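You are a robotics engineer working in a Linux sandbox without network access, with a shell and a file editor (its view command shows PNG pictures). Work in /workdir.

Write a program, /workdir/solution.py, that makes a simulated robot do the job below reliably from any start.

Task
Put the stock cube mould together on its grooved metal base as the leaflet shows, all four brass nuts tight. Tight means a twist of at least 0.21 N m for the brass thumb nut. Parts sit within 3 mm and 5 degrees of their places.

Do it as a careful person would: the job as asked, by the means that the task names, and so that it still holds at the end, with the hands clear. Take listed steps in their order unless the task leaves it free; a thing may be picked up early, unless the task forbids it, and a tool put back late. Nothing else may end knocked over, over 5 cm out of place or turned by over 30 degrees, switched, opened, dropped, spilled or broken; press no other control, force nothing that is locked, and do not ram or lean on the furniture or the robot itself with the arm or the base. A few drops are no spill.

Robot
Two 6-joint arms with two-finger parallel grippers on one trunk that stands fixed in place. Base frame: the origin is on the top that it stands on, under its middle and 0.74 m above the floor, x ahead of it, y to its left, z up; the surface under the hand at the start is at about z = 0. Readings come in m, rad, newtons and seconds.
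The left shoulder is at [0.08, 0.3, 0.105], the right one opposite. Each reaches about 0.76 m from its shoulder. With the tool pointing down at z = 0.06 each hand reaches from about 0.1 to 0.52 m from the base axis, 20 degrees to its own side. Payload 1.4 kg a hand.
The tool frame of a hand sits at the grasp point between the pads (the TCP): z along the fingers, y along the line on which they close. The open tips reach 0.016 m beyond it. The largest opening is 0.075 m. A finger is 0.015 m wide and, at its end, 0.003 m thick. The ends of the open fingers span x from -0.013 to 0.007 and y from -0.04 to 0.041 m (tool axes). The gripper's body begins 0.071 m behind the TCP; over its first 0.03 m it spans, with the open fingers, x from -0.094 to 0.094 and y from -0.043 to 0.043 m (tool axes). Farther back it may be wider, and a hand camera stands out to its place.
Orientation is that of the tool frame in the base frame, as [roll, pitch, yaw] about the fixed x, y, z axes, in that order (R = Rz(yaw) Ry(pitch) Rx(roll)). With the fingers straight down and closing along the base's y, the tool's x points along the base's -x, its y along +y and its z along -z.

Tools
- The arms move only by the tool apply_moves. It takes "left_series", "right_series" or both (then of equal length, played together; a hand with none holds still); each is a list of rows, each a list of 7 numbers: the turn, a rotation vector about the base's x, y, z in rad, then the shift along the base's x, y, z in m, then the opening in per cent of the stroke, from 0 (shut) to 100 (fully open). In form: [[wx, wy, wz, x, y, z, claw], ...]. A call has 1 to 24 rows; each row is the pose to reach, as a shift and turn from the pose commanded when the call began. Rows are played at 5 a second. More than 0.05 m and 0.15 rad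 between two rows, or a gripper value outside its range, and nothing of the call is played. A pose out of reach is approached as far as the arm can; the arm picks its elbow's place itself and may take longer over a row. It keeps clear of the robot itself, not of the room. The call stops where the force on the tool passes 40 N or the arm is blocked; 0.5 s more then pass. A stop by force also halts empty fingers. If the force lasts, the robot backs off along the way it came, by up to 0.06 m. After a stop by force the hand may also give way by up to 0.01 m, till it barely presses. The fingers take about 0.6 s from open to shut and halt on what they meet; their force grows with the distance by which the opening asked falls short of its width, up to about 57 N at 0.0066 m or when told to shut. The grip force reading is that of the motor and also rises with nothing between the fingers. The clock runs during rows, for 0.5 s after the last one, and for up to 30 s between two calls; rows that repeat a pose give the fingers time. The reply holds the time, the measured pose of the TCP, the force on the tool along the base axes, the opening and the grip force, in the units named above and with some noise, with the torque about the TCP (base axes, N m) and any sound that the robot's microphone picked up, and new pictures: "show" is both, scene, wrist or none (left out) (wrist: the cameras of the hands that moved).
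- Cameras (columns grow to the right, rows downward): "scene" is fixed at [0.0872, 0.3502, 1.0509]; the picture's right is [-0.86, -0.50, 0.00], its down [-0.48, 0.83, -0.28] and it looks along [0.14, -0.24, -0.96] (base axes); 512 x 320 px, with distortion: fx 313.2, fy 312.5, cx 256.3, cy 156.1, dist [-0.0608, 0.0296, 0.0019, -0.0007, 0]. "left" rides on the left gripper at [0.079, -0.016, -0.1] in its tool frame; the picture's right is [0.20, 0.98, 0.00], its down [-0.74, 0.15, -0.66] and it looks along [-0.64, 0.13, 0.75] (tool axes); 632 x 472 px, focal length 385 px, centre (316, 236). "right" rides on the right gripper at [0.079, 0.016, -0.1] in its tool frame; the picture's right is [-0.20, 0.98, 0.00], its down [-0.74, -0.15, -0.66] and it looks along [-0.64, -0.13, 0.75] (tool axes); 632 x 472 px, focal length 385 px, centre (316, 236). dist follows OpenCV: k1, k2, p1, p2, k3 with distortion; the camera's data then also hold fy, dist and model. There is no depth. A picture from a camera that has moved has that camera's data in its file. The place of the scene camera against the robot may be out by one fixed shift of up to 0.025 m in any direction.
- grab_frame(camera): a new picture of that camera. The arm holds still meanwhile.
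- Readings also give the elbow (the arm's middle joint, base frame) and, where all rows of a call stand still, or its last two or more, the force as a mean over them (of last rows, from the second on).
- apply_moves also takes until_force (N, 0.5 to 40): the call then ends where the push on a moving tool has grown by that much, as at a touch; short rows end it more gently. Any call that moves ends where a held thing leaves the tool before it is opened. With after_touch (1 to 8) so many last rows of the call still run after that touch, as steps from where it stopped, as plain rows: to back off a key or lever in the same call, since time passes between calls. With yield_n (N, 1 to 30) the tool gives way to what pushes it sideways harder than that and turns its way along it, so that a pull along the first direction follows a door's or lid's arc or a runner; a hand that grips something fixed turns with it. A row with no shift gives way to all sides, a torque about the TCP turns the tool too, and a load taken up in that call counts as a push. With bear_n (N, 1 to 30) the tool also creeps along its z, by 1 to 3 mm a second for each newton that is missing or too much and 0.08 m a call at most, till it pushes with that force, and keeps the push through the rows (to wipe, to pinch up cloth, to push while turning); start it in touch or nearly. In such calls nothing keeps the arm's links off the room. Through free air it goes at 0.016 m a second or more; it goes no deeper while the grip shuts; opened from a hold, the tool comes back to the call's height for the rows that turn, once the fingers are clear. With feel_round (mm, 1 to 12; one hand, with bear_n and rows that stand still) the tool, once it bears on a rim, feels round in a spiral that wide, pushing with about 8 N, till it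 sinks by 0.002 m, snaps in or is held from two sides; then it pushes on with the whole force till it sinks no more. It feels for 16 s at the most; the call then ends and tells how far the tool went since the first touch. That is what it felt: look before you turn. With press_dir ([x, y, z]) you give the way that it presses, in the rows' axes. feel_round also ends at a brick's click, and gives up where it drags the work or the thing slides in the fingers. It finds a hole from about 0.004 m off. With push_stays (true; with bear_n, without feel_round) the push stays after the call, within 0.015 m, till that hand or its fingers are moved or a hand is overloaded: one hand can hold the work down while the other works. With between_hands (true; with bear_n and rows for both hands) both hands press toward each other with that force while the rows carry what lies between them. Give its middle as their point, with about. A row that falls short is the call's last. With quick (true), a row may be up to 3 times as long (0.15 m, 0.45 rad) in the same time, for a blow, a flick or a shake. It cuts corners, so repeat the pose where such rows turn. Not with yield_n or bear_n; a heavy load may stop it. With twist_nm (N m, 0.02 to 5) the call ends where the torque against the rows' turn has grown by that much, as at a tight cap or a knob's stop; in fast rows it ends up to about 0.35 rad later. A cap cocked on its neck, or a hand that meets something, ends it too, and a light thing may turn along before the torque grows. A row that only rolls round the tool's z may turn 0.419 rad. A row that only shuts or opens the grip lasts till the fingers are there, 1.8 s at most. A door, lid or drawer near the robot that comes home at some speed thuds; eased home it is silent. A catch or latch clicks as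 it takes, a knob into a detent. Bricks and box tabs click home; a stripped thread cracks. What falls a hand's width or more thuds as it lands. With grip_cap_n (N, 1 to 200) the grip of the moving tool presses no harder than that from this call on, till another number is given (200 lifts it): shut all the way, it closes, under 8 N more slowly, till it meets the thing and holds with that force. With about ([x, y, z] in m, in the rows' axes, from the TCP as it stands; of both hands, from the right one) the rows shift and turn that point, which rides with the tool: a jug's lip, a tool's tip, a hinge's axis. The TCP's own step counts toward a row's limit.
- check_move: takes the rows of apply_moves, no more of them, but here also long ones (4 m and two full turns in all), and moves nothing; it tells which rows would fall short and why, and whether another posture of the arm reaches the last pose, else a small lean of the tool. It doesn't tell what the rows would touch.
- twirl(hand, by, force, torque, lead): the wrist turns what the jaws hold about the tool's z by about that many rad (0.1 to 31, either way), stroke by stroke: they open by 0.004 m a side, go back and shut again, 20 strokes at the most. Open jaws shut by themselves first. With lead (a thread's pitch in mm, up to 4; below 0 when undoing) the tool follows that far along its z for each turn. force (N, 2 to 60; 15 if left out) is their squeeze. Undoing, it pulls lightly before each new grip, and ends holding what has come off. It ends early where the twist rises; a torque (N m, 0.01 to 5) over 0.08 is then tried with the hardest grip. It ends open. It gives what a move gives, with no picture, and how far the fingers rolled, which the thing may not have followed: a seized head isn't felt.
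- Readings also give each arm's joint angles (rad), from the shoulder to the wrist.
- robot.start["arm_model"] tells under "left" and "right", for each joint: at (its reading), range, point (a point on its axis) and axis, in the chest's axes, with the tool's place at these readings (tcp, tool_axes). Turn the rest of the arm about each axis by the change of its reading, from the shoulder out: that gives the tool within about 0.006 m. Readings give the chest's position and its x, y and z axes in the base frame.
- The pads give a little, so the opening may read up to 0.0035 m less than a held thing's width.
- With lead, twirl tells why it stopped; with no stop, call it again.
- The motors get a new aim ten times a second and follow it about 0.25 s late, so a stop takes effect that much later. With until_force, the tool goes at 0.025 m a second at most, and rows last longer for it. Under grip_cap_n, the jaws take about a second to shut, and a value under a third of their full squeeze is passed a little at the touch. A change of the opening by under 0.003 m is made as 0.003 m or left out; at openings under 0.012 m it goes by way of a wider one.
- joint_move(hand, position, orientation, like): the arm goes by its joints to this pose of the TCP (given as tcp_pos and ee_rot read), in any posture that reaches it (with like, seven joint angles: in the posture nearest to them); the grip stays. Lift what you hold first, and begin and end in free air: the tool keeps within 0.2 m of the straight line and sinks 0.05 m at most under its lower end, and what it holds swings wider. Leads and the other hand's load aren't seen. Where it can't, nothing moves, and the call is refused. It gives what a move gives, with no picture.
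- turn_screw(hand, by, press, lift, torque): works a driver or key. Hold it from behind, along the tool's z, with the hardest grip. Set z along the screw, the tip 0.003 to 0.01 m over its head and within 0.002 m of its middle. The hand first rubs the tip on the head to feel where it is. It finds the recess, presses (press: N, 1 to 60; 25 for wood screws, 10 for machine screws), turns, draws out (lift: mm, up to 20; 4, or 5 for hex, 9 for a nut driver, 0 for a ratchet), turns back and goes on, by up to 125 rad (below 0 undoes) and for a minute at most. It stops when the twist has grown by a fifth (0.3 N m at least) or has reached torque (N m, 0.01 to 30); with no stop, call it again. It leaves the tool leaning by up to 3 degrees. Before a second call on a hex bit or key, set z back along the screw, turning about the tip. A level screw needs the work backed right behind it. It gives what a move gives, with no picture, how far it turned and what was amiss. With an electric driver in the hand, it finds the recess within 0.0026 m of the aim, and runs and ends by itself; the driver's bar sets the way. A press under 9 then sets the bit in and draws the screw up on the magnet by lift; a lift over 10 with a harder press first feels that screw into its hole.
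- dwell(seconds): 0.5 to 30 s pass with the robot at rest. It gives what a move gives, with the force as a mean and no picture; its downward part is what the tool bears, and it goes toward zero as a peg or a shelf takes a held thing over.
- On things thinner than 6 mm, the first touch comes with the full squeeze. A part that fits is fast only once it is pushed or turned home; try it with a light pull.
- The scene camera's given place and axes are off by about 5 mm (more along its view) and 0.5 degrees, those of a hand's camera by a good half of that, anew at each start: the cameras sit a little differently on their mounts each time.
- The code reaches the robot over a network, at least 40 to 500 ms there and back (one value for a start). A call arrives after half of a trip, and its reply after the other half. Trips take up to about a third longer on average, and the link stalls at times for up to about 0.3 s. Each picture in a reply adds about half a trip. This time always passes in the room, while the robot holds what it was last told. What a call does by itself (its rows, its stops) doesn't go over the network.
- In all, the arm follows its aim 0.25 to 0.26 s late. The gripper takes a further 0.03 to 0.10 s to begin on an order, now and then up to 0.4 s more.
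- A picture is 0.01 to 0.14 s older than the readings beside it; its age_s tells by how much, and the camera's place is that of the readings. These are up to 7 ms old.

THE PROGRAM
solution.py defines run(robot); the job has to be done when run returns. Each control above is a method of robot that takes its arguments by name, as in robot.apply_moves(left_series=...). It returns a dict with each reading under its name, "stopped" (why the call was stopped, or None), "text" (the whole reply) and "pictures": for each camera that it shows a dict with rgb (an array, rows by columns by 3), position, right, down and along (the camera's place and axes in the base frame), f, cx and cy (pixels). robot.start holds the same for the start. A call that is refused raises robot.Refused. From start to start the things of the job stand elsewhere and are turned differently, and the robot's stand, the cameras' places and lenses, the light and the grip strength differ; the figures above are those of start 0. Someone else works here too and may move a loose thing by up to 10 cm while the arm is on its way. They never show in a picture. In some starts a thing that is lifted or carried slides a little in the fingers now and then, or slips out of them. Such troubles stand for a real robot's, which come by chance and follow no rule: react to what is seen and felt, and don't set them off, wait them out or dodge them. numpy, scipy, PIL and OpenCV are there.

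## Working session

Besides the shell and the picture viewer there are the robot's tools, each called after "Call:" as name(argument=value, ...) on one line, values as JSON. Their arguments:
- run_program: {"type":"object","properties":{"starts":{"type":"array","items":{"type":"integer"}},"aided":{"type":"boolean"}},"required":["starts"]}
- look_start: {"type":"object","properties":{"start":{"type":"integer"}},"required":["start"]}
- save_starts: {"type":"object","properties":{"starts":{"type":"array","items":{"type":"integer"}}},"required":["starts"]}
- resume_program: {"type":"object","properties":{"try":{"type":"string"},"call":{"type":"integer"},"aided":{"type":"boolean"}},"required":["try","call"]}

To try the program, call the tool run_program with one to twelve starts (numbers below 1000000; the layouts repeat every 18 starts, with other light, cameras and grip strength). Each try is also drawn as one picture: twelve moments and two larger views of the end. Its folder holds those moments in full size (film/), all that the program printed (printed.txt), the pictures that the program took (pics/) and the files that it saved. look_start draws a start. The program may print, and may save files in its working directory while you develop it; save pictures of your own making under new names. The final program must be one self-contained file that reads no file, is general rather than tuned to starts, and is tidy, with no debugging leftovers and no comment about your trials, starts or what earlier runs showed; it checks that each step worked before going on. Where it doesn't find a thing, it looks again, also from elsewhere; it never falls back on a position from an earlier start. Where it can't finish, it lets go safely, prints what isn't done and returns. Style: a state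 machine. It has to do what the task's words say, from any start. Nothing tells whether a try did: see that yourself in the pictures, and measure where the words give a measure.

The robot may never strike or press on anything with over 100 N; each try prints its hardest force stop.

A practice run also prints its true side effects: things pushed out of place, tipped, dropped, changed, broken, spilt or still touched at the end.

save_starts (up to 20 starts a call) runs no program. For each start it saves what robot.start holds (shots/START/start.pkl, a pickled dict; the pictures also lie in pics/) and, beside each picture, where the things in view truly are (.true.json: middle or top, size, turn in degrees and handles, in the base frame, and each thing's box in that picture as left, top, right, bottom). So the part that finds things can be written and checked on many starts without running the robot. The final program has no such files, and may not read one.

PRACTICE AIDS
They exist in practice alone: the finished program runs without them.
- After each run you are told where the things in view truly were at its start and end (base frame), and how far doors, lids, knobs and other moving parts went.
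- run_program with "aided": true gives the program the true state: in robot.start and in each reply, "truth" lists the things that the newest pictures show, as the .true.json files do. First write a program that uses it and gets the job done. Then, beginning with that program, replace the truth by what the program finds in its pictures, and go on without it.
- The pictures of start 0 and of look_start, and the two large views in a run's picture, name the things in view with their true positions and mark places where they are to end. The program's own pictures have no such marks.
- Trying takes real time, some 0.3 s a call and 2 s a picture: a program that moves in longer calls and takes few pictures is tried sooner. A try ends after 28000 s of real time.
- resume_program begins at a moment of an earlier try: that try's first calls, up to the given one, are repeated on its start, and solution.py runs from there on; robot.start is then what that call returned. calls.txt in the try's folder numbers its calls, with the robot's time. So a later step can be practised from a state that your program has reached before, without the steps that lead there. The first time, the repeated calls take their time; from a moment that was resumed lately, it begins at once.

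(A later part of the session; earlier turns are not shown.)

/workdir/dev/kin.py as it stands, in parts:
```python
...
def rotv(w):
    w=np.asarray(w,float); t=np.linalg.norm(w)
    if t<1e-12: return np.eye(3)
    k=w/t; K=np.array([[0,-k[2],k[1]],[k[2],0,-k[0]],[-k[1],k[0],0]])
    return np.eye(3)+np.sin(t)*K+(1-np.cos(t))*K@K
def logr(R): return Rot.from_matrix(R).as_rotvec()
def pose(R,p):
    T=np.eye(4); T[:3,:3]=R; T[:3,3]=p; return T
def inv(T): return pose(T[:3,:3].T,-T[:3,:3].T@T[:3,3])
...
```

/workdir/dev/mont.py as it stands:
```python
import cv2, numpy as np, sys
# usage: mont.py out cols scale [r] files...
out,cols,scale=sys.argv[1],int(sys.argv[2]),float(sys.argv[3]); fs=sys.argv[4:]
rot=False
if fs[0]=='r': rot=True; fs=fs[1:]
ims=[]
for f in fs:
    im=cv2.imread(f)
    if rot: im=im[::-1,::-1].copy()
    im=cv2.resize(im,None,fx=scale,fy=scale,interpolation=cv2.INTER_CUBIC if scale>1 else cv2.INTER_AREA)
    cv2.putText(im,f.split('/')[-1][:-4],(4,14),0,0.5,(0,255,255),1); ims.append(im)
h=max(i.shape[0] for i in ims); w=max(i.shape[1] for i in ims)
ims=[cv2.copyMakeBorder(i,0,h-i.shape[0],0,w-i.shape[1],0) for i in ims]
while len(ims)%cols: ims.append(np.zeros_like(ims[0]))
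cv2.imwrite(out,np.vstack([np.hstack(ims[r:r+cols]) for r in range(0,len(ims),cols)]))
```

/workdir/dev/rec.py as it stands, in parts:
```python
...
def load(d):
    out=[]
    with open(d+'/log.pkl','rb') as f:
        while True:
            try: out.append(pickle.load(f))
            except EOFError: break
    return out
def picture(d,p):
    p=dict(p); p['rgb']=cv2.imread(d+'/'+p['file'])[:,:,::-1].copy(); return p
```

View /workdir/dev/a.png

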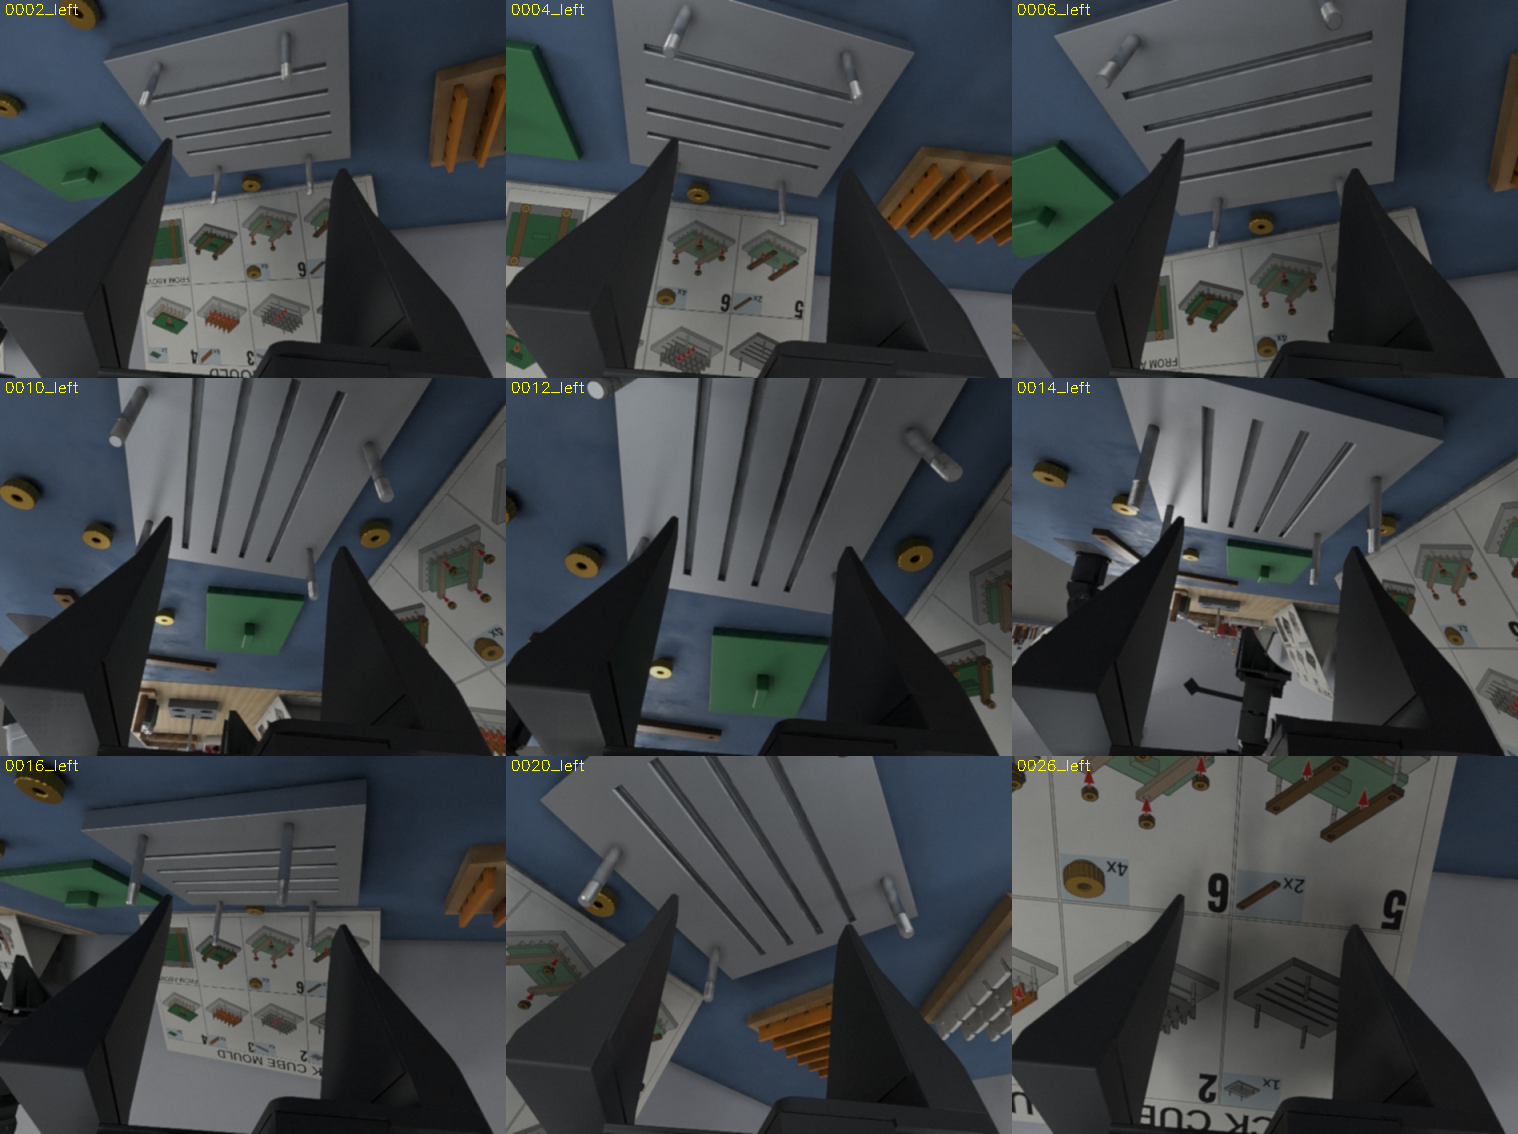

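View /workdir/dev/b.png

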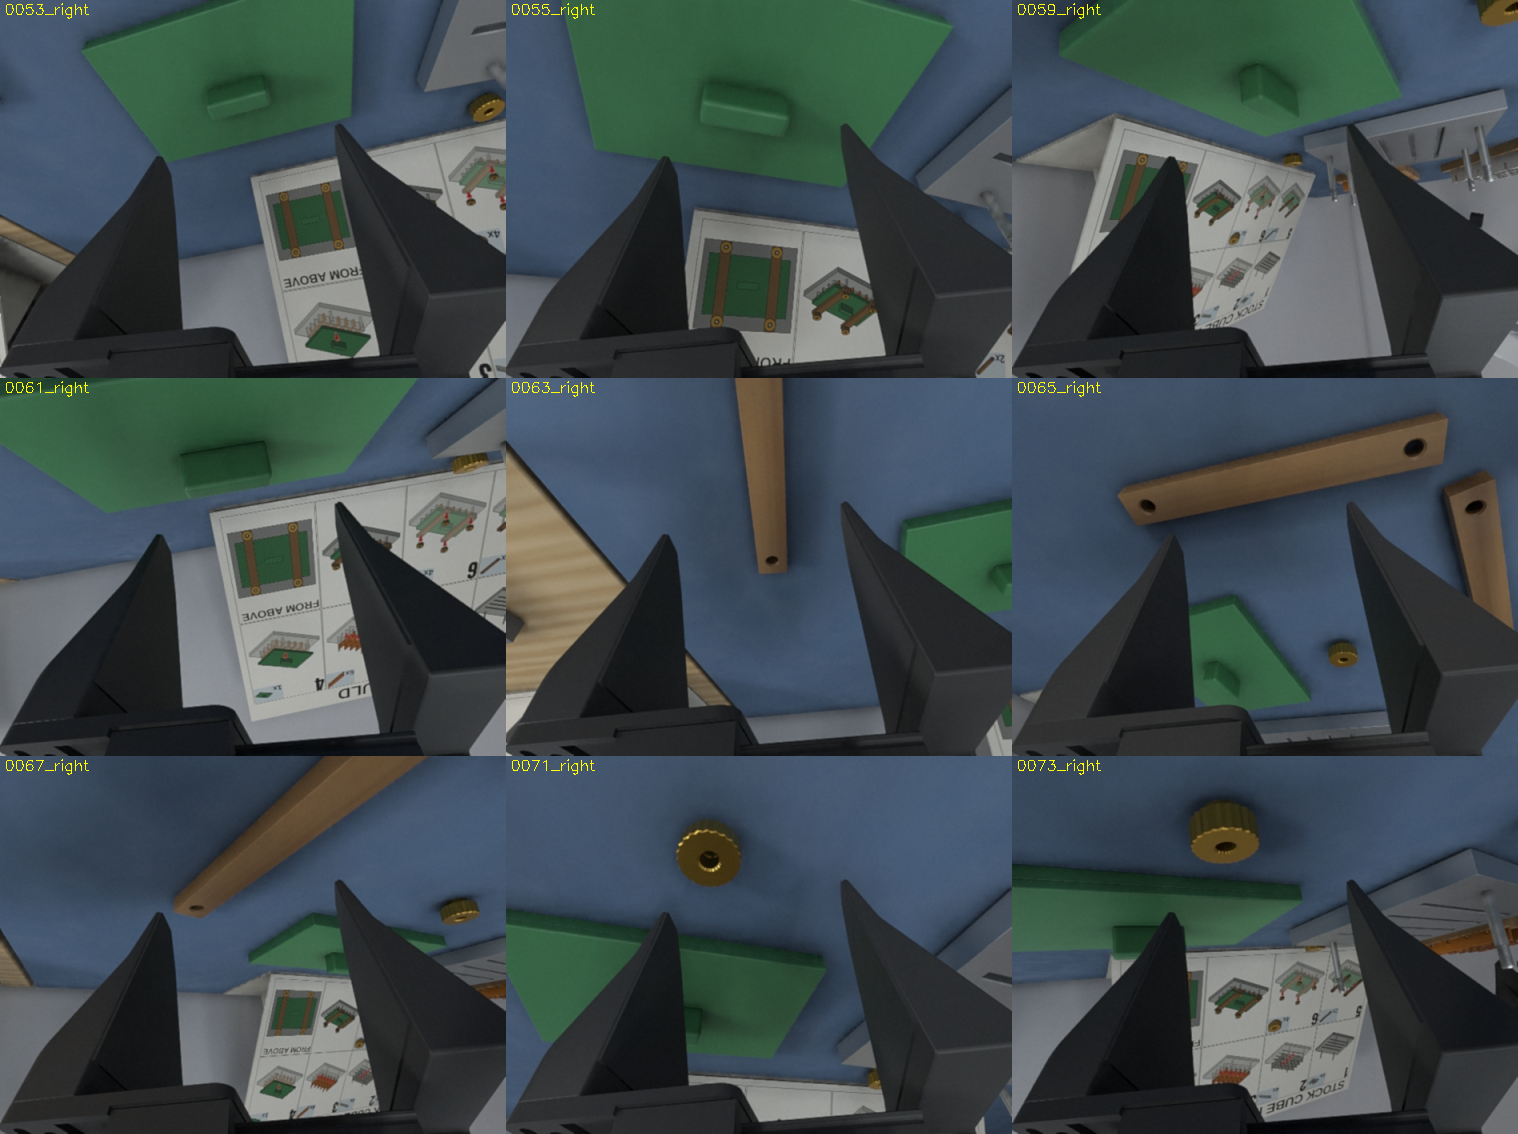

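```bash
cd /workdir/runs/004_start0/im; M="python3 /workdir/dev/mont.py"; $M /workdir/dev/b.png 3 0.8 0029_left.png 0031_left.png 0033_left.png 0039_left.png 0041_left.png 0043_left.png 0047_left.png 0049_left.png 0051_left.png; python3 -c "
import cv2,numpy as np
def z(f,x,y,w,h,s): 
    im=cv2.imread(f)[y:y+h,x:x+w]; im=np.clip(im*1.7,0,255).astype('uint8'); return cv2.resize(im,None,fx=s,fy=s,interpolation=cv2.INTER_CUBIC)
cv2.imwrite('/workdir/dev/a.png',np.vstack([np.hstack([z('0012_left.png',200,130,200,150,3.5),z('0012_left.png',420,20,200,150,3.5)]),np.hstack([z('0006_left.png',80,20,200,150,3.5),z('0039_left.png',200,20,200,150,3.5)])]))
"
```

```text
(no output)
```

View /workdir/dev/a.png

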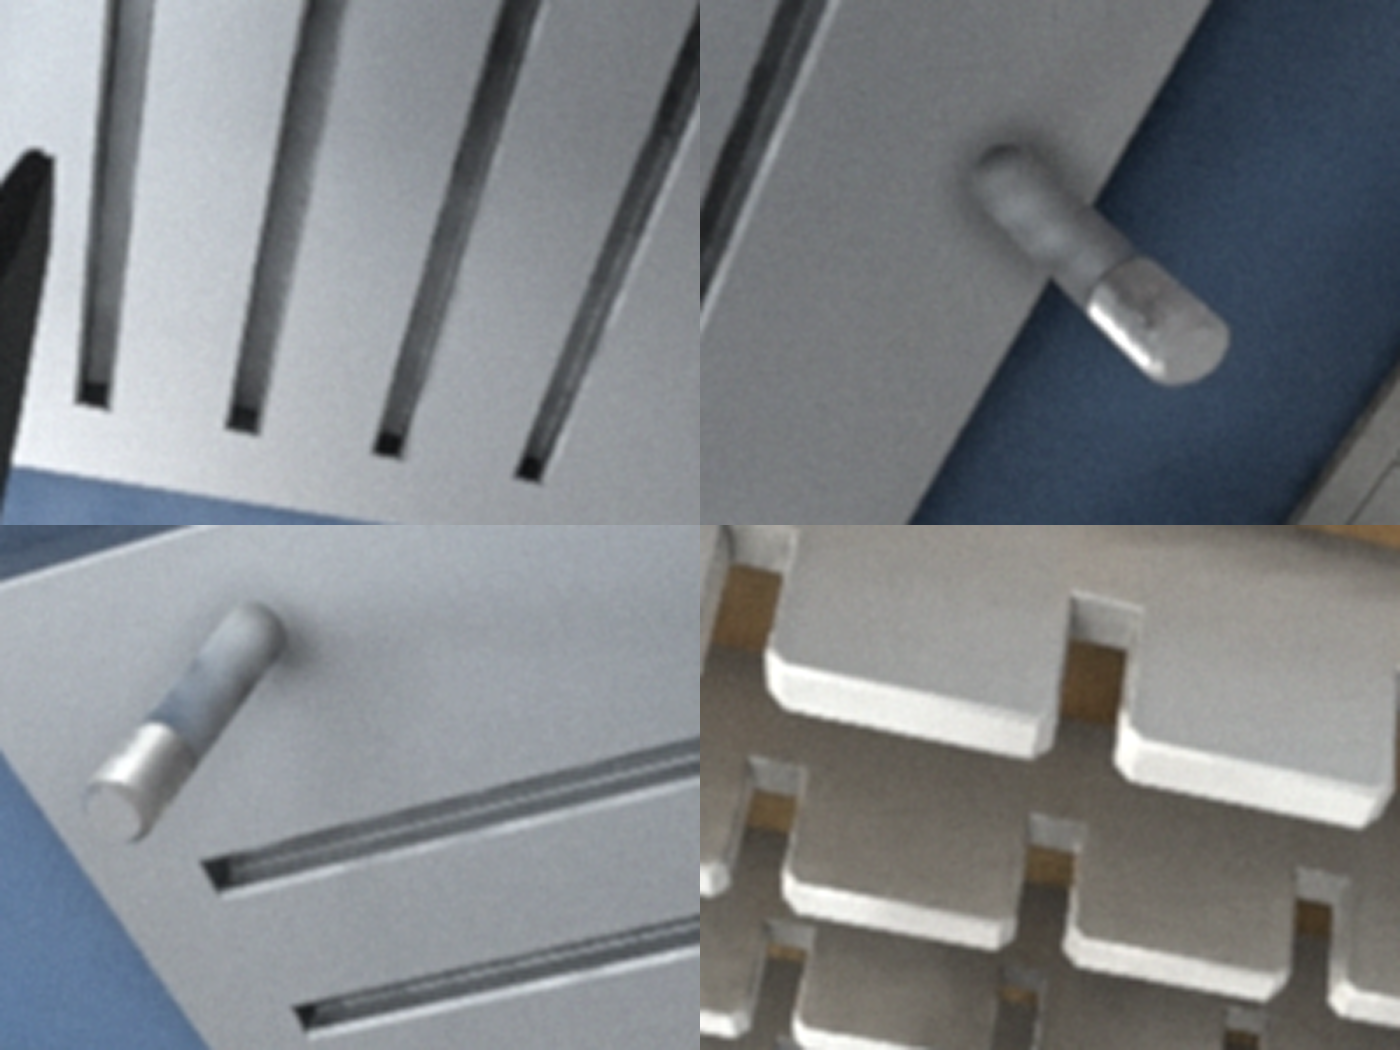

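View /workdir/dev/b.png

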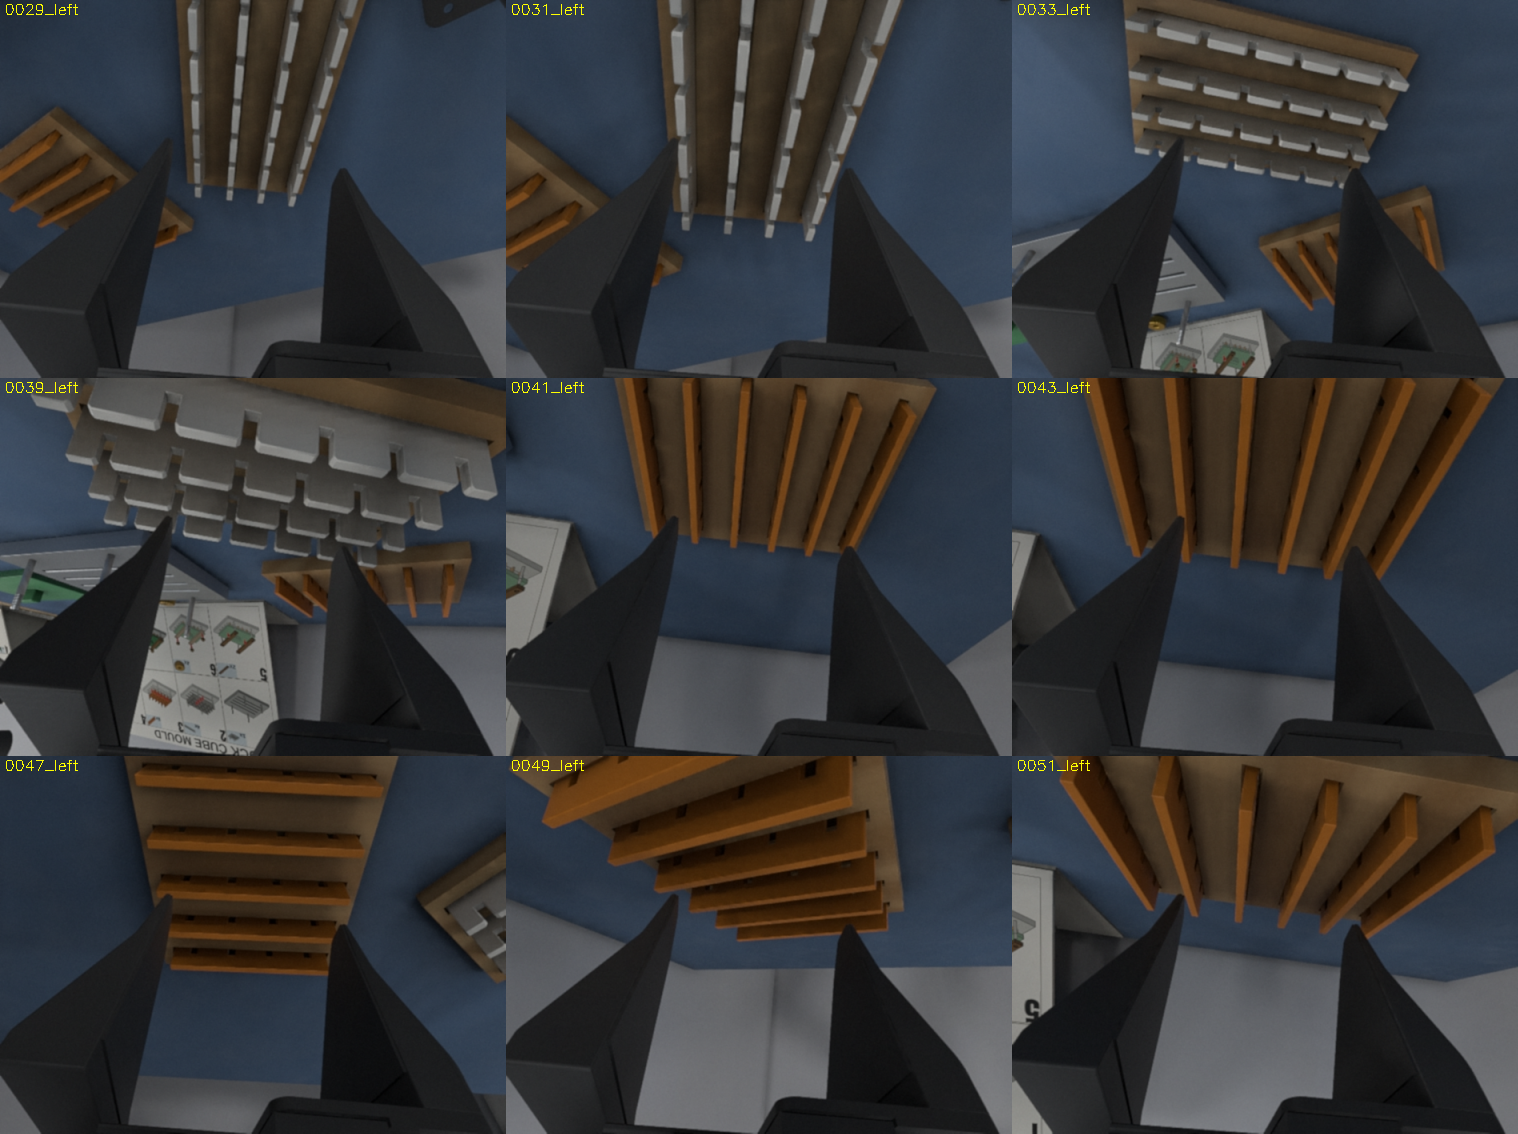

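```bash
cd /workdir; cat > dev/t2.py <<'E'
import sys; sys.path.insert(0,'dev')
from kin import *
import pickle,cv2
ims=[]
for i in range(18):
    s=pickle.load(open(f'shots/{i}/start.pkl','rb'))
    o=[]
    for h in ('left','right'):
        p=s['pictures'][h]; T=pose(Rot.from_euler('xyz',s[h+'_ee_rot']).as_matrix(),s[h+'_tcp_pos'])
        C=pose(np.array([p['right'],p['down'],p['along']]).T,p['position']); X=inv(T)@C
        o.append((p['rgb'].shape,p['f'],p['cx'],p['cy'],p.get('dist'),X[:3,3].round(4).tolist(),X[:3,2].round(3).tolist()))
    print(i,o[0],o[1][1],o[1][5:], s['pictures']['scene'].get('dist'))
    ims.append(cv2.resize(s['pictures']['left']['rgb'][:,:,::-1],(316,236),interpolation=cv2.INTER_AREA))
print(X.round(4))
cv2.imwrite('dev/a.png',np.vstack([np.hstack(ims[r:r+5]) for r in range(0,15,5)]))
E
python3 dev/t2.py; ps aux --sort=-%cpu | head -5
```

```text
0 ((472, 632, 3), 385.0, 316.0, 236.0, None, [0.0788, -0.0168, -0.1009], [-0.644, 0.134, 0.753]) 385.0 ([0.0793, 0.0156, -0.0993], [-0.644, -0.132, 0.753]) [-0.0608  0.0296  0.0019 -0.0007  0.    ]
1 ((472, 632, 3), 385.0, 316.0, 236.0, None, [0.0789, -0.0167, -0.1007], [-0.642, 0.132, 0.755]) 385.0 ([0.0792, 0.0157, -0.0994], [-0.642, -0.134, 0.755]) [-0.0608  0.0296  0.0019 -0.0007  0.    ]
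2 ((472, 632, 3), 385.0, 316.0, 236.0, None, [0.0791, -0.0171, -0.1011], [-0.644, 0.136, 0.753]) 385.0 ([0.0794, 0.0156, -0.0993], [-0.643, -0.131, 0.754]) [-0.0608  0.0296  0.0019 -0.0007  0.    ]
3 ((472, 632, 3), 385.0, 316.0, 236.0, None, [0.0791, -0.017, -0.1006], [-0.642, 0.136, 0.754]) 385.0 ([0.0791, 0.0158, -0.0994], [-0.643, -0.133, 0.754]) [-0.0608  0.0296  0.0019 -0.0007  0.    ]
4 ((472, 632, 3), 385.0, 316.0, 236.0, None, [0.0785, -0.0166, -0.1007], [-0.643, 0.135, 0.754]) 385.0 ([0.0792, 0.0155, -0.0997], [-0.643, -0.132, 0.754]) [-0.0608  0.0296  0.0019 -0.0007  0.    ]
5 ((472, 632, 3), 385.0, 316.0, 236.0, None, [0.0789, -0.0168, -0.1006], [-0.643, 0.134, 0.754]) 385.0 ([0.0791, 0.0158, -0.0993], [-0.643, -0.135, 0.754]) [-0.0608  0.0296  0.0019 -0.0007  0.    ]
6 ((472, 632, 3), 385.0, 316.0, 236.0, None, [0.0788, -0.0169, -0.1007], [-0.644, 0.133, 0.754]) 385.0 ([0.0793, 0.0158, -0.0992], [-0.644, -0.133, 0.753]) [-0.0608  0.0296  0.0019 -0.0007  0.    ]
7 ((472, 632, 3), 385.0, 316.0, 236.0, None, [0.0791, -0.0167, -0.1008], [-0.642, 0.131, 0.755]) 385.0 ([0.0793, 0.0155, -0.0996], [-0.643, -0.134, 0.754]) [-0.0608  0.0296  0.0019 -0.0007  0.    ]
8 ((472, 632, 3), 385.0, 316.0, 236.0, None, [0.0789, -0.0165, -0.1006], [-0.642, 0.132, 0.755]) 385.0 ([0.079, 0.0157, -0.0991], [-0.642, -0.134, 0.755]) [-0.0608  0.0296  0.0019 -0.0007  0.    ]
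9 ((472, 632, 3), 385.0, 316.0, 236.0, None, [0.0791, -0.0167, -0.1006], [-0.644, 0.132, 0.754]) 385.0 ([0.0793, 0.0159, -0.0993], [-0.643, -0.135, 0.754]) [-0.0608  0.0296  0.0019 -0.0007  0.    ]
10 ((472, 632, 3), 385.0, 316.0, 236.0, None, [0.079, -0.017, -0.1009], [-0.642, 0.134, 0.755]) 385.0 ([0.0794, 0.0155, -0.0999], [-0.642, -0.133, 0.755]) [-0.0608  0.0296  0.0019 -0.0007  0.    ]
11 ((472, 632, 3), 385.0, 316.0, 236.0, None, [0.0792, -0.0165, -0.1007], [-0.644, 0.134, 0.753]) 385.0 ([0.0789, 0.0156, -0.0995], [-0.644, -0.134, 0.754]) [-0.0608  0.0296  0.0019 -0.0007  0.    ]
12 ((472, 632, 3), 385.0, 316.0, 236.0, None, [0.0791, -0.0166, -0.1009], [-0.645, 0.133, 0.753]) 385.0 ([0.0795, 0.0155, -0.0995], [-0.644, -0.133, 0.753]) [-0.0608  0.0296  0.0019 -0.0007  0.    ]
13 ((472, 632, 3), 385.0, 316.0, 236.0, None, [0.0791, -0.0165, -0.1011], [-0.642, 0.133, 0.755]) 385.0 ([0.0793, 0.0157, -0.0992], [-0.643, -0.133, 0.754]) [-0.0608  0.0296  0.0019 -0.0007  0.    ]
14 ((472, 632, 3), 385.0, 316.0, 236.0, None, [0.0793, -0.0166, -0.1009], [-0.643, 0.133, 0.754]) 385.0 ([0.0793, 0.0156, -0.0993], [-0.643, -0.134, 0.754]) [-0.0608  0.0296  0.0019 -0.0007  0.    ]
15 ((472, 632, 3), 385.0, 316.0, 236.0, None, [0.0792, -0.0168, -0.1005], [-0.645, 0.132, 0.753]) 385.0 ([0.0791, 0.0159, -0.0994], [-0.644, -0.134, 0.753]) [-0.0608  0.0296  0.0019 -0.0007  0.    ]
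16 ((472, 632, 3), 385.0, 316.0, 236.0, None, [0.0794, -0.0168, -0.1006], [-0.644, 0.131, 0.754]) 385.0 ([0.079, 0.0155, -0.0994], [-0.643, -0.134, 0.754]) [-0.0608  0.0296  0.0019 -0.0007  0.    ]
17 ((472, 632, 3), 385.0, 316.0, 236.0, None, [0.0791, -0.0163, -0.1005], [-0.643, 0.134, 0.754]) 385.0 ([0.0791, 0.0153, -0.0994], [-0.643, -0.132, 0.754]) [-0.0608  0.0296  0.0019 -0.0007  0.    ]
[[-0.2024 -0.7384 -0.6434  0.0791]
 [ 0.9793 -0.1536 -0.1318  0.0153]
 [-0.0016 -0.6567  0.7541 -0.0994]
 [ 0.      0.      0.      1.    ]]
USER       PID %CPU %MEM    VSZ   RSS TTY      STAT START   TIME COMMAND
root       723  0.1  0.0      0     0 ?        I    16:50   0:01 [kdamond.0]
root         1  0.1  0.3  64516 12560 ?        S<Ll 11:01   0:32 /process_api --firecracker-init --addr 0.0.0.0:2024 --max-ws-buffer-size 32768 --block-local-connections --log-vsock-port 5002 --control-vsock-port 5001 --listen-vsock-port 2024 --tcp-readiness-only --auth-required
root        11  0.0  0.0      0     0 ?        I    11:01   0:01 [kworker/0:1-mm_percpu_wq]
```

View /workdir/dev/a.png

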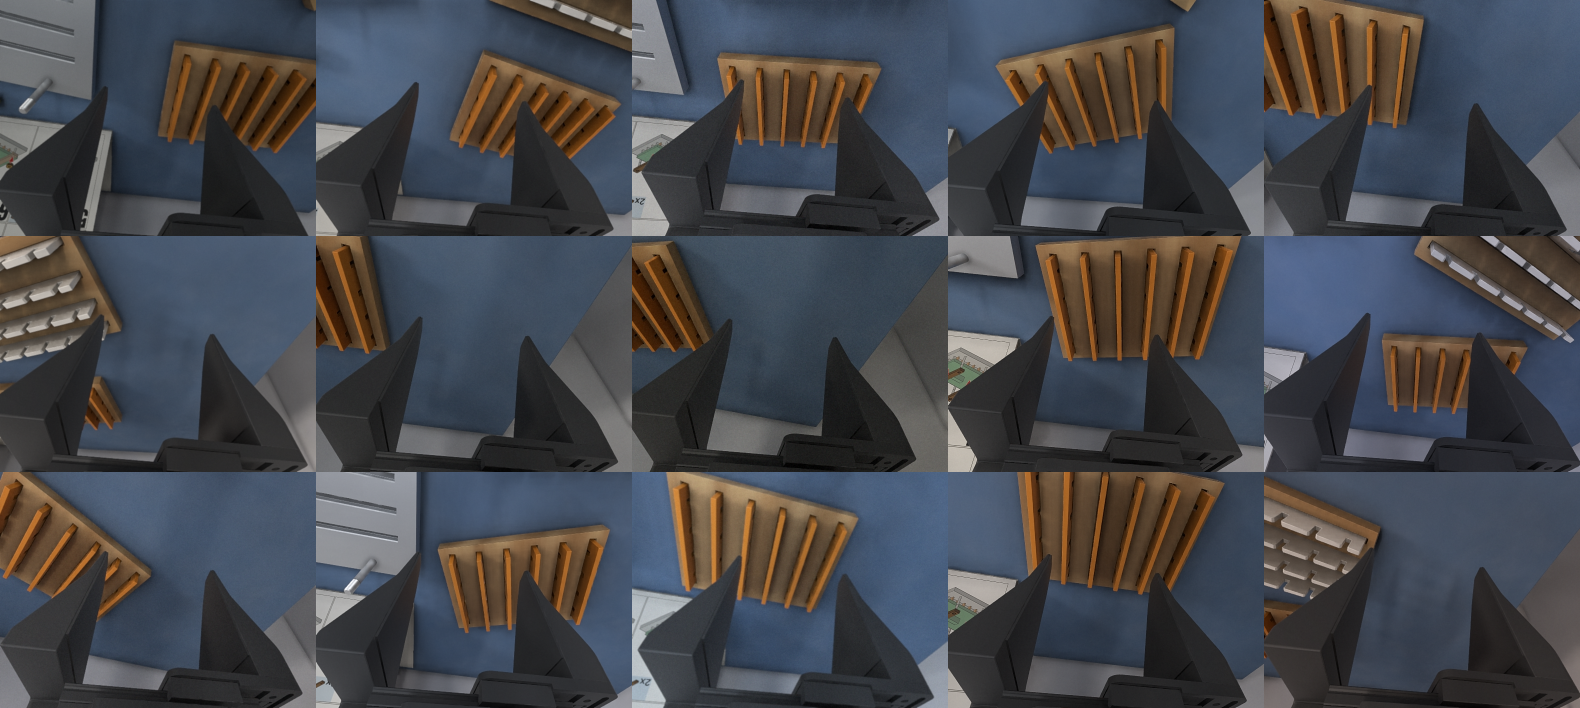

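```bash
cd /workdir; cat > dev/vis.py <<'E'
import numpy as np, cv2
from kin import *
EX,EY,EZ=np.eye(3)
class Shape:
    def __init__(s,step=0.004):
        s.step=step; s.rows=np.zeros((0,13)); s.solids=np.zeros((0,2,3)); s.posts=[]; s.ns=[]
    def edge(s,a,b,na,nb=None,w=1.0):
        a,b=np.array(a,float),np.array(b,float); L=np.linalg.norm(b-a)
        n=s.count(max(1,int(round(L/s.step))))
        t=(np.arange(n)[:,None]+.5)/n
        rest=np.r_[(b-a)/L,na,na if nb is None else nb,w]
        s.rows=np.vstack([s.rows,np.hstack([a+t*(b-a),np.tile(rest,(n,1))])])
    fixed=None
    def count(s,n):
        if Shape.fixed is not None: n=Shape.fixed[len(s.ns)]
        s.ns.append(n); return n
    def solid(s,lo,hi): s.solids=np.concatenate([s.solids,[[lo,hi]]])
    def box(s,lo,hi,bottom=1.0,w=1.0):
        s.solid(lo,hi); c=np.array([lo,hi],float); E=np.eye(3)
        for k in range(3):
            i,j=(k+1)%3,(k+2)%3
            for u in (0,1):
                for v in (0,1):
                    a=c[0].copy(); a[i]=c[u,i]; a[j]=c[v,j]; b=a.copy(); b[k]=c[1,k]
                    low=k!=2 and a[2]==c[0,2]
                    if bottom or not low: s.edge(a,b,E[i]*(2*u-1),E[j]*(2*v-1),w*(bottom if low else 1))
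    def rect(s,x0,x1,y0,y1,z,w=1.0):
        c=[(x0,y0,z),(x1,y0,z),(x1,y1,z),(x0,y1,z)]
        for i in range(4): s.edge(c[i],c[(i+1)%4],EZ,w=w)
    def ring(s,c,r,n=16,side=0,face=1,w=1.0):
        a=np.arange(n)*2*np.pi/n; u=np.c_[np.cos(a),np.sin(a),0*a]; t=np.c_[-np.sin(a),np.cos(a),0*a]; f=np.tile(EZ*face,(n,1))
        s.rows=np.vstack([s.rows,np.c_[np.array(c)+r*u,t,f,u if side else f,np.full(n,w)]])
    def post(s,x,y,r,z0,z1,w=1.0): s.posts.append((x,y,r,z0,z1,s.count(max(2,int((z1-z0)/s.step))),w))
    def all(s,eye):
        rows=[s.rows]
        for x,y,r,z0,z1,n,w in s.posts:
            d=eye[:2]-[x,y]; L=np.linalg.norm(d); a0=np.arctan2(d[1],d[0]); h=np.arccos(min(1,r/L)); z=z0+(np.arange(n)+.5)/n*(z1-z0)
            for a in (a0-h,a0+h):
                nn=np.r_[d/L,0]
                rows.append(np.c_[np.full(n,x+r*np.cos(a)),np.full(n,y+r*np.sin(a)),z,np.tile(np.r_[EZ,nn,nn,w],(n,1))])
        return np.vstack(rows)
    def blocks(s):
        b=[[[x-.8*r,y-.8*r,z0],[x+.8*r,y+.8*r,z1]] for x,y,r,z0,z1,_,_ in s.posts]
        return np.concatenate([s.solids,b]) if b else s.solids
def hidden(P,eye,solids,eps=0.0003):
    if not len(solids): return np.zeros(len(P),bool)
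    d=eye-P; d=np.where(np.abs(d)<1e-9,1e-9,d)
    t0=(solids[None,:,0]+eps-P[:,None])/d[:,None]; t1=(solids[None,:,1]-eps-P[:,None])/d[:,None]
    a=np.minimum(t0,t1).max(2); b=np.maximum(t0,t1).min(2)
    return ((b>np.maximum(a,0.02))&(a<1)).any(1)
def facing(rows,eye):
    v=eye-rows[:,:3]; v/=np.linalg.norm(v,axis=1)[:,None]
    return np.maximum((v*rows[:,6:9]).sum(1),(v*rows[:,9:12]).sum(1))>0.06
class View:
    def __init__(s,p):
        s.rgb=p['rgb']; s.f,s.cx,s.cy=p['f'],p['cx'],p['cy']; s.h,s.w=s.rgb.shape[:2]
        R=np.array([p['right'],p['down'],p['along']]).T; u,_,v=np.linalg.svd(R); s.read=pose(u@v,p['position'])
        s.log=np.log(cv2.GaussianBlur(s.rgb.astype(np.float32),(0,0),0.7)+12)
        s.free=np.ones((s.h,s.w),bool)
    def px(s,X): 
        z=np.maximum(X[...,2],1e-3); return np.stack([s.f*X[...,0]/z+s.cx-.5,s.f*X[...,1]/z+s.cy-.5],-1)
    def inside(s,uv,m=3):
        ok=(uv[:,0]>m)&(uv[:,0]<s.w-1-m)&(uv[:,1]>m)&(uv[:,1]<s.h-1-m)
        i=np.where(ok[:,None],uv,0).round().astype(int); return ok&s.free[i[:,1],i[:,0]]
    def project(s,rows,M):
        X=rows[:,:3]@M[:3,:3].T+M[:3,3]; uv=s.px(X); t=s.px(X+1e-4*rows[:,3:6]@M[:3,:3].T)-uv
        L=np.linalg.norm(t,axis=1)+1e-12; t/=L[:,None]
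        return X,uv,np.c_[-t[:,1],t[:,0]],L*X[:,2]/s.f/1e-4
    def profile(s,uv,n,R):
        k=np.arange(-R-1,R+1.01,0.5); t=np.c_[n[:,1],-n[:,0]]; acc=0
        for o in (-2,-1,0,1,2):
            g=(uv+o*t)[:,None]+k[None,:,None]*n[:,None]
            acc=acc+cv2.remap(s.log,g[...,0].astype(np.float32),g[...,1].astype(np.float32),cv2.INTER_LINEAR,borderMode=cv2.BORDER_REPLICATE)
        d=(acc[:,2:]-acc[:,:-2])/5
        return k[1:-1],np.sqrt((d*d).mean(2))
    def snap(s,uv,n,R):
        k,g=s.profile(uv,n,R); c=g[:,1:-1]; peak=(c>=g[:,:-2])&(c>g[:,2:])
        q=np.where(peak,np.minimum(c,0.05)**.5*c**.15*np.exp(-.5*(k[1:-1]/(0.6*R))**2),0); i=q.argmax(1); a=np.arange(len(i))
        g0,g1,g2=g[a,i],g[a,i+1],g[a,i+2]
        off=k[i+1]+0.25*np.clip((g0-g2)/np.minimum(g0-2*g1+g2,-1e-9),-1,1)
        return off,np.where(q[a,i]>0,g1,0)
def visible(view,shape,M):
    eye=inv(M)[:3,3]; rows=shape.all(eye); X,uv,n,L=view.project(rows,M)
    ok=facing(rows,eye)&(X[:,2]>0.02)&view.inside(uv)&(L>0.15)
    i=np.flatnonzero(ok); i=i[~hidden(rows[i,:3],eye,shape.blocks())]
    return rows,i
def draw(view,items,gain=1.5):
    im=np.clip(view.rgb[:,:,::-1]*gain,0,255).astype(np.uint8).copy(); im=cv2.resize(im,None,fx=2,fy=2,interpolation=cv2.INTER_CUBIC)
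    for sh,M in items:
        rows,i=visible(view,sh,M); X,uv,n,L=view.project(rows[i],M)
        for p in uv: cv2.circle(im,tuple(((p*2+.5)*16).astype(int)),20,(0,0,255),-1,cv2.LINE_AA,4)
    return im
def planar(x,y,yaw,z=0): return pose(rotv([0,0,yaw]),[x,y,z])
def nudge(T,d,c):
    R=rotv(d[3:]); return pose(R,c-R@c+d[:3])@T
def fit_cam(view,items,C,C0,piv,sig,radii=(20,14,10,7,5,3,3,2,2)):
    """items: (shape, world pose). refine camera C with prior C0"""
    for R in radii:
        H=np.diag(1/sig**2); D=C@inv(C0); e=np.r_[D[:3,:3]@piv+D[:3,3]-piv,logr(D[:3,:3])]; g=-H@e; sc=0;N=0
        for sh,T in items:
            M=inv(C)@T; rows,i=visible(view,sh,M)
            if not len(i): continue
            rows=rows[i]; X,uv,n,L=view.project(rows,M); off,st=view.snap(uv,n,R)
            a=view.f/X[:,2:]*np.c_[n,-(n*X[:,:2]).sum(1)/X[:,2]]@C[:3,:3].T; W=X@C[:3,:3].T+C[:3,3]
            J=-np.c_[a,np.cross(W-piv,a)]; w=rows[:,12]*np.clip(st/0.03,0,1)**2/(1+(off/(0.35*R))**2)**2/(0.5*R+1)**2
            H=H+J.T@(J*w[:,None]); g=g+J.T@(w*off); sc+=(rows[:,12]*np.clip(st/0.03,0,1)*np.exp(-.5*off**2)).sum(); N+=rows[:,12].sum()
        C=nudge(C,np.linalg.solve(H,g),piv)
    return C,sc/max(N,1),N
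E
cat > dev/geo.py <<'E'
from vis import *
def base(g):
    s=Shape(); h=g['h']; s.box([-.11,-.095,0],[.11,.095,h],bottom=0.3)
    for k in range(4):
        y=(k-1.5)*g['gp']; s.rect(-g['gl'],g['gl'],y-g['gw'],y+g['gw'],h)
    for a in (-1,1):
        for b in (-1,1):
            s.post(a*g['sx'],b*g['sy'],g['sr'],h+.01,g['sh']); s.ring([a*g['sx'],b*g['sy'],g['sh']],g['sr'],12,1)
    return s
def lrack(g):
    s=Shape(); s.box([-g['l'],-g['w'],0],[g['l'],g['w'],g['h']],bottom=0.3)
    for k in range(4):
        y=(k-1.5)*g['p']; t=g['t']; z=g['z']; s.solid([-.09,y-t,g['h']],[.09,y+t,z-g['nd']])
        xs=[-.09]+[(j-2.5)*g['np']+e*g['nw'] for j in range(6) for e in (-1,1)]+[.09]
        for a,b in zip(xs[::2],xs[1::2]):
            s.solid([a,y-t,z-g['nd']-.001],[b,y+t,z]); c=g['c']; a2=a+(c if a>-.089 else 0); b2=b-(c if b<.089 else 0)
            for e in (-1,1):
                s.edge([a2,y+e*t,z],[b2,y+e*t,z],EZ,EY*e)
                for x,sg in ((a,-1),(b,1)): s.edge([x,y+e*t,z-g['nd'] if abs(x)<.089 else g['h']],[x,y+e*t,z-c],EX*sg,EY*e)
            for x,sg in ((a2,-1),(b2,1)): s.edge([x,y-t,z],[x,y+t,z],EZ)
        for j in range(6):
            for e in (-1,1): s.edge([(j-2.5)*g['np']-g['nw'],y+e*t,z-g['nd']],[(j-2.5)*g['np']+g['nw'],y+e*t,z-g['nd']],EZ,EY*e)
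    return s
def crack(g):
    s=Shape(); s.box([-g['l'],-g['w'],0],[g['l'],g['w'],g['h']],bottom=0.3)
    for k in range(6):
        y=(k-2.5)*g['p']; t=g['t']; s.box([-.06,y-t,g['h']],[.06,y+t,g['z']],bottom=0)
    return s
def lid(g):
    s=Shape(); s.box([-g['l'],-g['w'],0],[g['l'],g['w'],g['h']],bottom=0.3); s.box([-g['hl'],-g['hw'],g['h']],[g['hl'],g['hw'],g['hh']],bottom=0); return s
def bar(g):
    s=Shape(); s.box([-.095,-g['w'],0],[.095,g['w'],g['h']],bottom=0.3)
    for e in (-1,1): s.ring([e*g['x'],0,g['h']],g['r'])
    return s
G=dict(base=(base,dict(h=.016,gp=.03,gl=.092,gw=.0043,sx=.06,sy=.08,sr=.004,sh=.078),(0.371,0.114,-95),[2,4,6,8,10,12,14,16,18,20,22,24]),
 lrack=(lrack,dict(l=.1,w=.06,h=.015,p=.03,t=.0025,z=.043,nd=.014,np=.03,nw=.003,c=.0015),(0.2263,0.3835,-126),[29,31,33,35,37,39]),
 crack=(crack,dict(l=.07,w=.096,h=.015,p=.032,t=.0025,z=.035),(0.454,0.4047,2),[41,43,45,47,49,51]),
 lid=(lid,dict(l=.0955,w=.0655,h=.012,hl=.022,hw=.007,hh=.035),(0.409,-0.16,-89),[53,55,57,59,61]),
 bar=(bar,dict(w=.012,h=.012,x=.08,r=.005),(0.272,-0.346,-10),[63,65,67]))
E
cat > dev/t3.py <<'E'
import sys; sys.path.insert(0,'dev')
from geo import *; from rec import *
import pickle
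D='runs/004_start0'; L={n:r for n,name,kw,r,dt in load(D)}
def fingers(h):
    st=np.array([picture(D,r['pictures'][h])['rgb'].max(2) for r in L.values() if h in r.get('pictures',{})])
    m=(np.percentile(st,60,axis=0)<62).astype('uint8'); m[:140]=0; m=cv2.morphologyEx(m,cv2.MORPH_CLOSE,np.ones((9,9))); m[330:]=1
    return cv2.dilate(m,np.ones((9,9)))==0
FM={h:fingers(h) for h in('left','right')}
def getview(n):
    h=list(L[n]['pictures'])[0]; v=View(picture(D,L[n]['pictures'][h])); v.free=FM[h]; v.tcp=np.array(L[n-1][h+'_tcp_pos']); return v
if __name__=='__main__':
  rng=np.random.default_rng(0)
  for name in sys.argv[1:]:
    fn,g,(x,y,a),ns=G[name]; T=planar(x,y,np.radians(a)); sh=fn(g); ims=[]; out={}
    for n in ns:
        v=getview(n); best=None; sig=np.r_[[.006]*3,[.06]*3]
        for k in range(40):
            C=nudge(v.read,rng.normal(size=6)*sig*0.6*(k>0),v.tcp)
            r=fit_cam(v,[(sh,T)],C,v.read,v.tcp,sig)
            if best is None or r[1]>best[1]: best=r
        C=best[0]; Dd=C@inv(v.read); out[n]=C
        print(n,round(best[1],2),int(best[2]),((Dd[:3,:3]@v.tcp+Dd[:3,3]-v.tcp)*1000).round(1),np.degrees(logr(Dd[:3,:3])).round(1))
        ims.append(cv2.resize(draw(v,[(sh,inv(C)@T)]),None,fx=.42,fy=.42,interpolation=cv2.INTER_AREA)[:280])
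    while len(ims)%3: ims.append(ims[0]*0)
    cv2.imwrite(f'dev/{name}.png',np.vstack([np.hstack(ims[r:r+3]) for r in range(0,len(ims),3)])); pickle.dump(out,open(f'dev/{name}.pkl','wb'))
E
export OMP_NUM_THREADS=1; time python3 dev/t3.py base
```

```text
2 0.77 731 [ 0.4 -0.8 -9.8] [ 0.6  0.6 -2.4]
4 0.69 660 [-1.1  0.9 -3. ] [ 0.9  1.9 -2.1]
6 0.77 610 [-1.8 -0.5 -9.1] [ 0.5  0.4 -2.4]
8 0.78 680 [-1.3 -1.1 -9.4] [ 0.5  0.1 -2.5]
10 0.57 602 [ 0.2 -1.  -6. ] [ 0.7  0.8 -2.2]
12 0.57 490 [-2.5  0.5 -9.2] [ 0.6  0.  -2. ]
14 0.64 668 [-0.4 -1.9 -6.5] [ 0.  -0.7 -1.9]
16 0.8 724 [  1.9  -0.7 -10.5] [ 1.5  0.1 -2.3]
18 0.58 689 [-6.3  5.4 -0.8] [ 2.6  2.3 -1.5]
20 0.64 591 [-0.4 -1.9 -9.4] [ 0.4  0.4 -2.3]
22 0.56 502 [-1.  -1.6 -6.1] [-0.6  1.1 -2.6]
24 0.47 545 [ 1.8 -0.4 -5.9] [ 1.2 -0.  -2.9]
real	0m20.136s
user	0m19.962s
sys	0m0.112s
```

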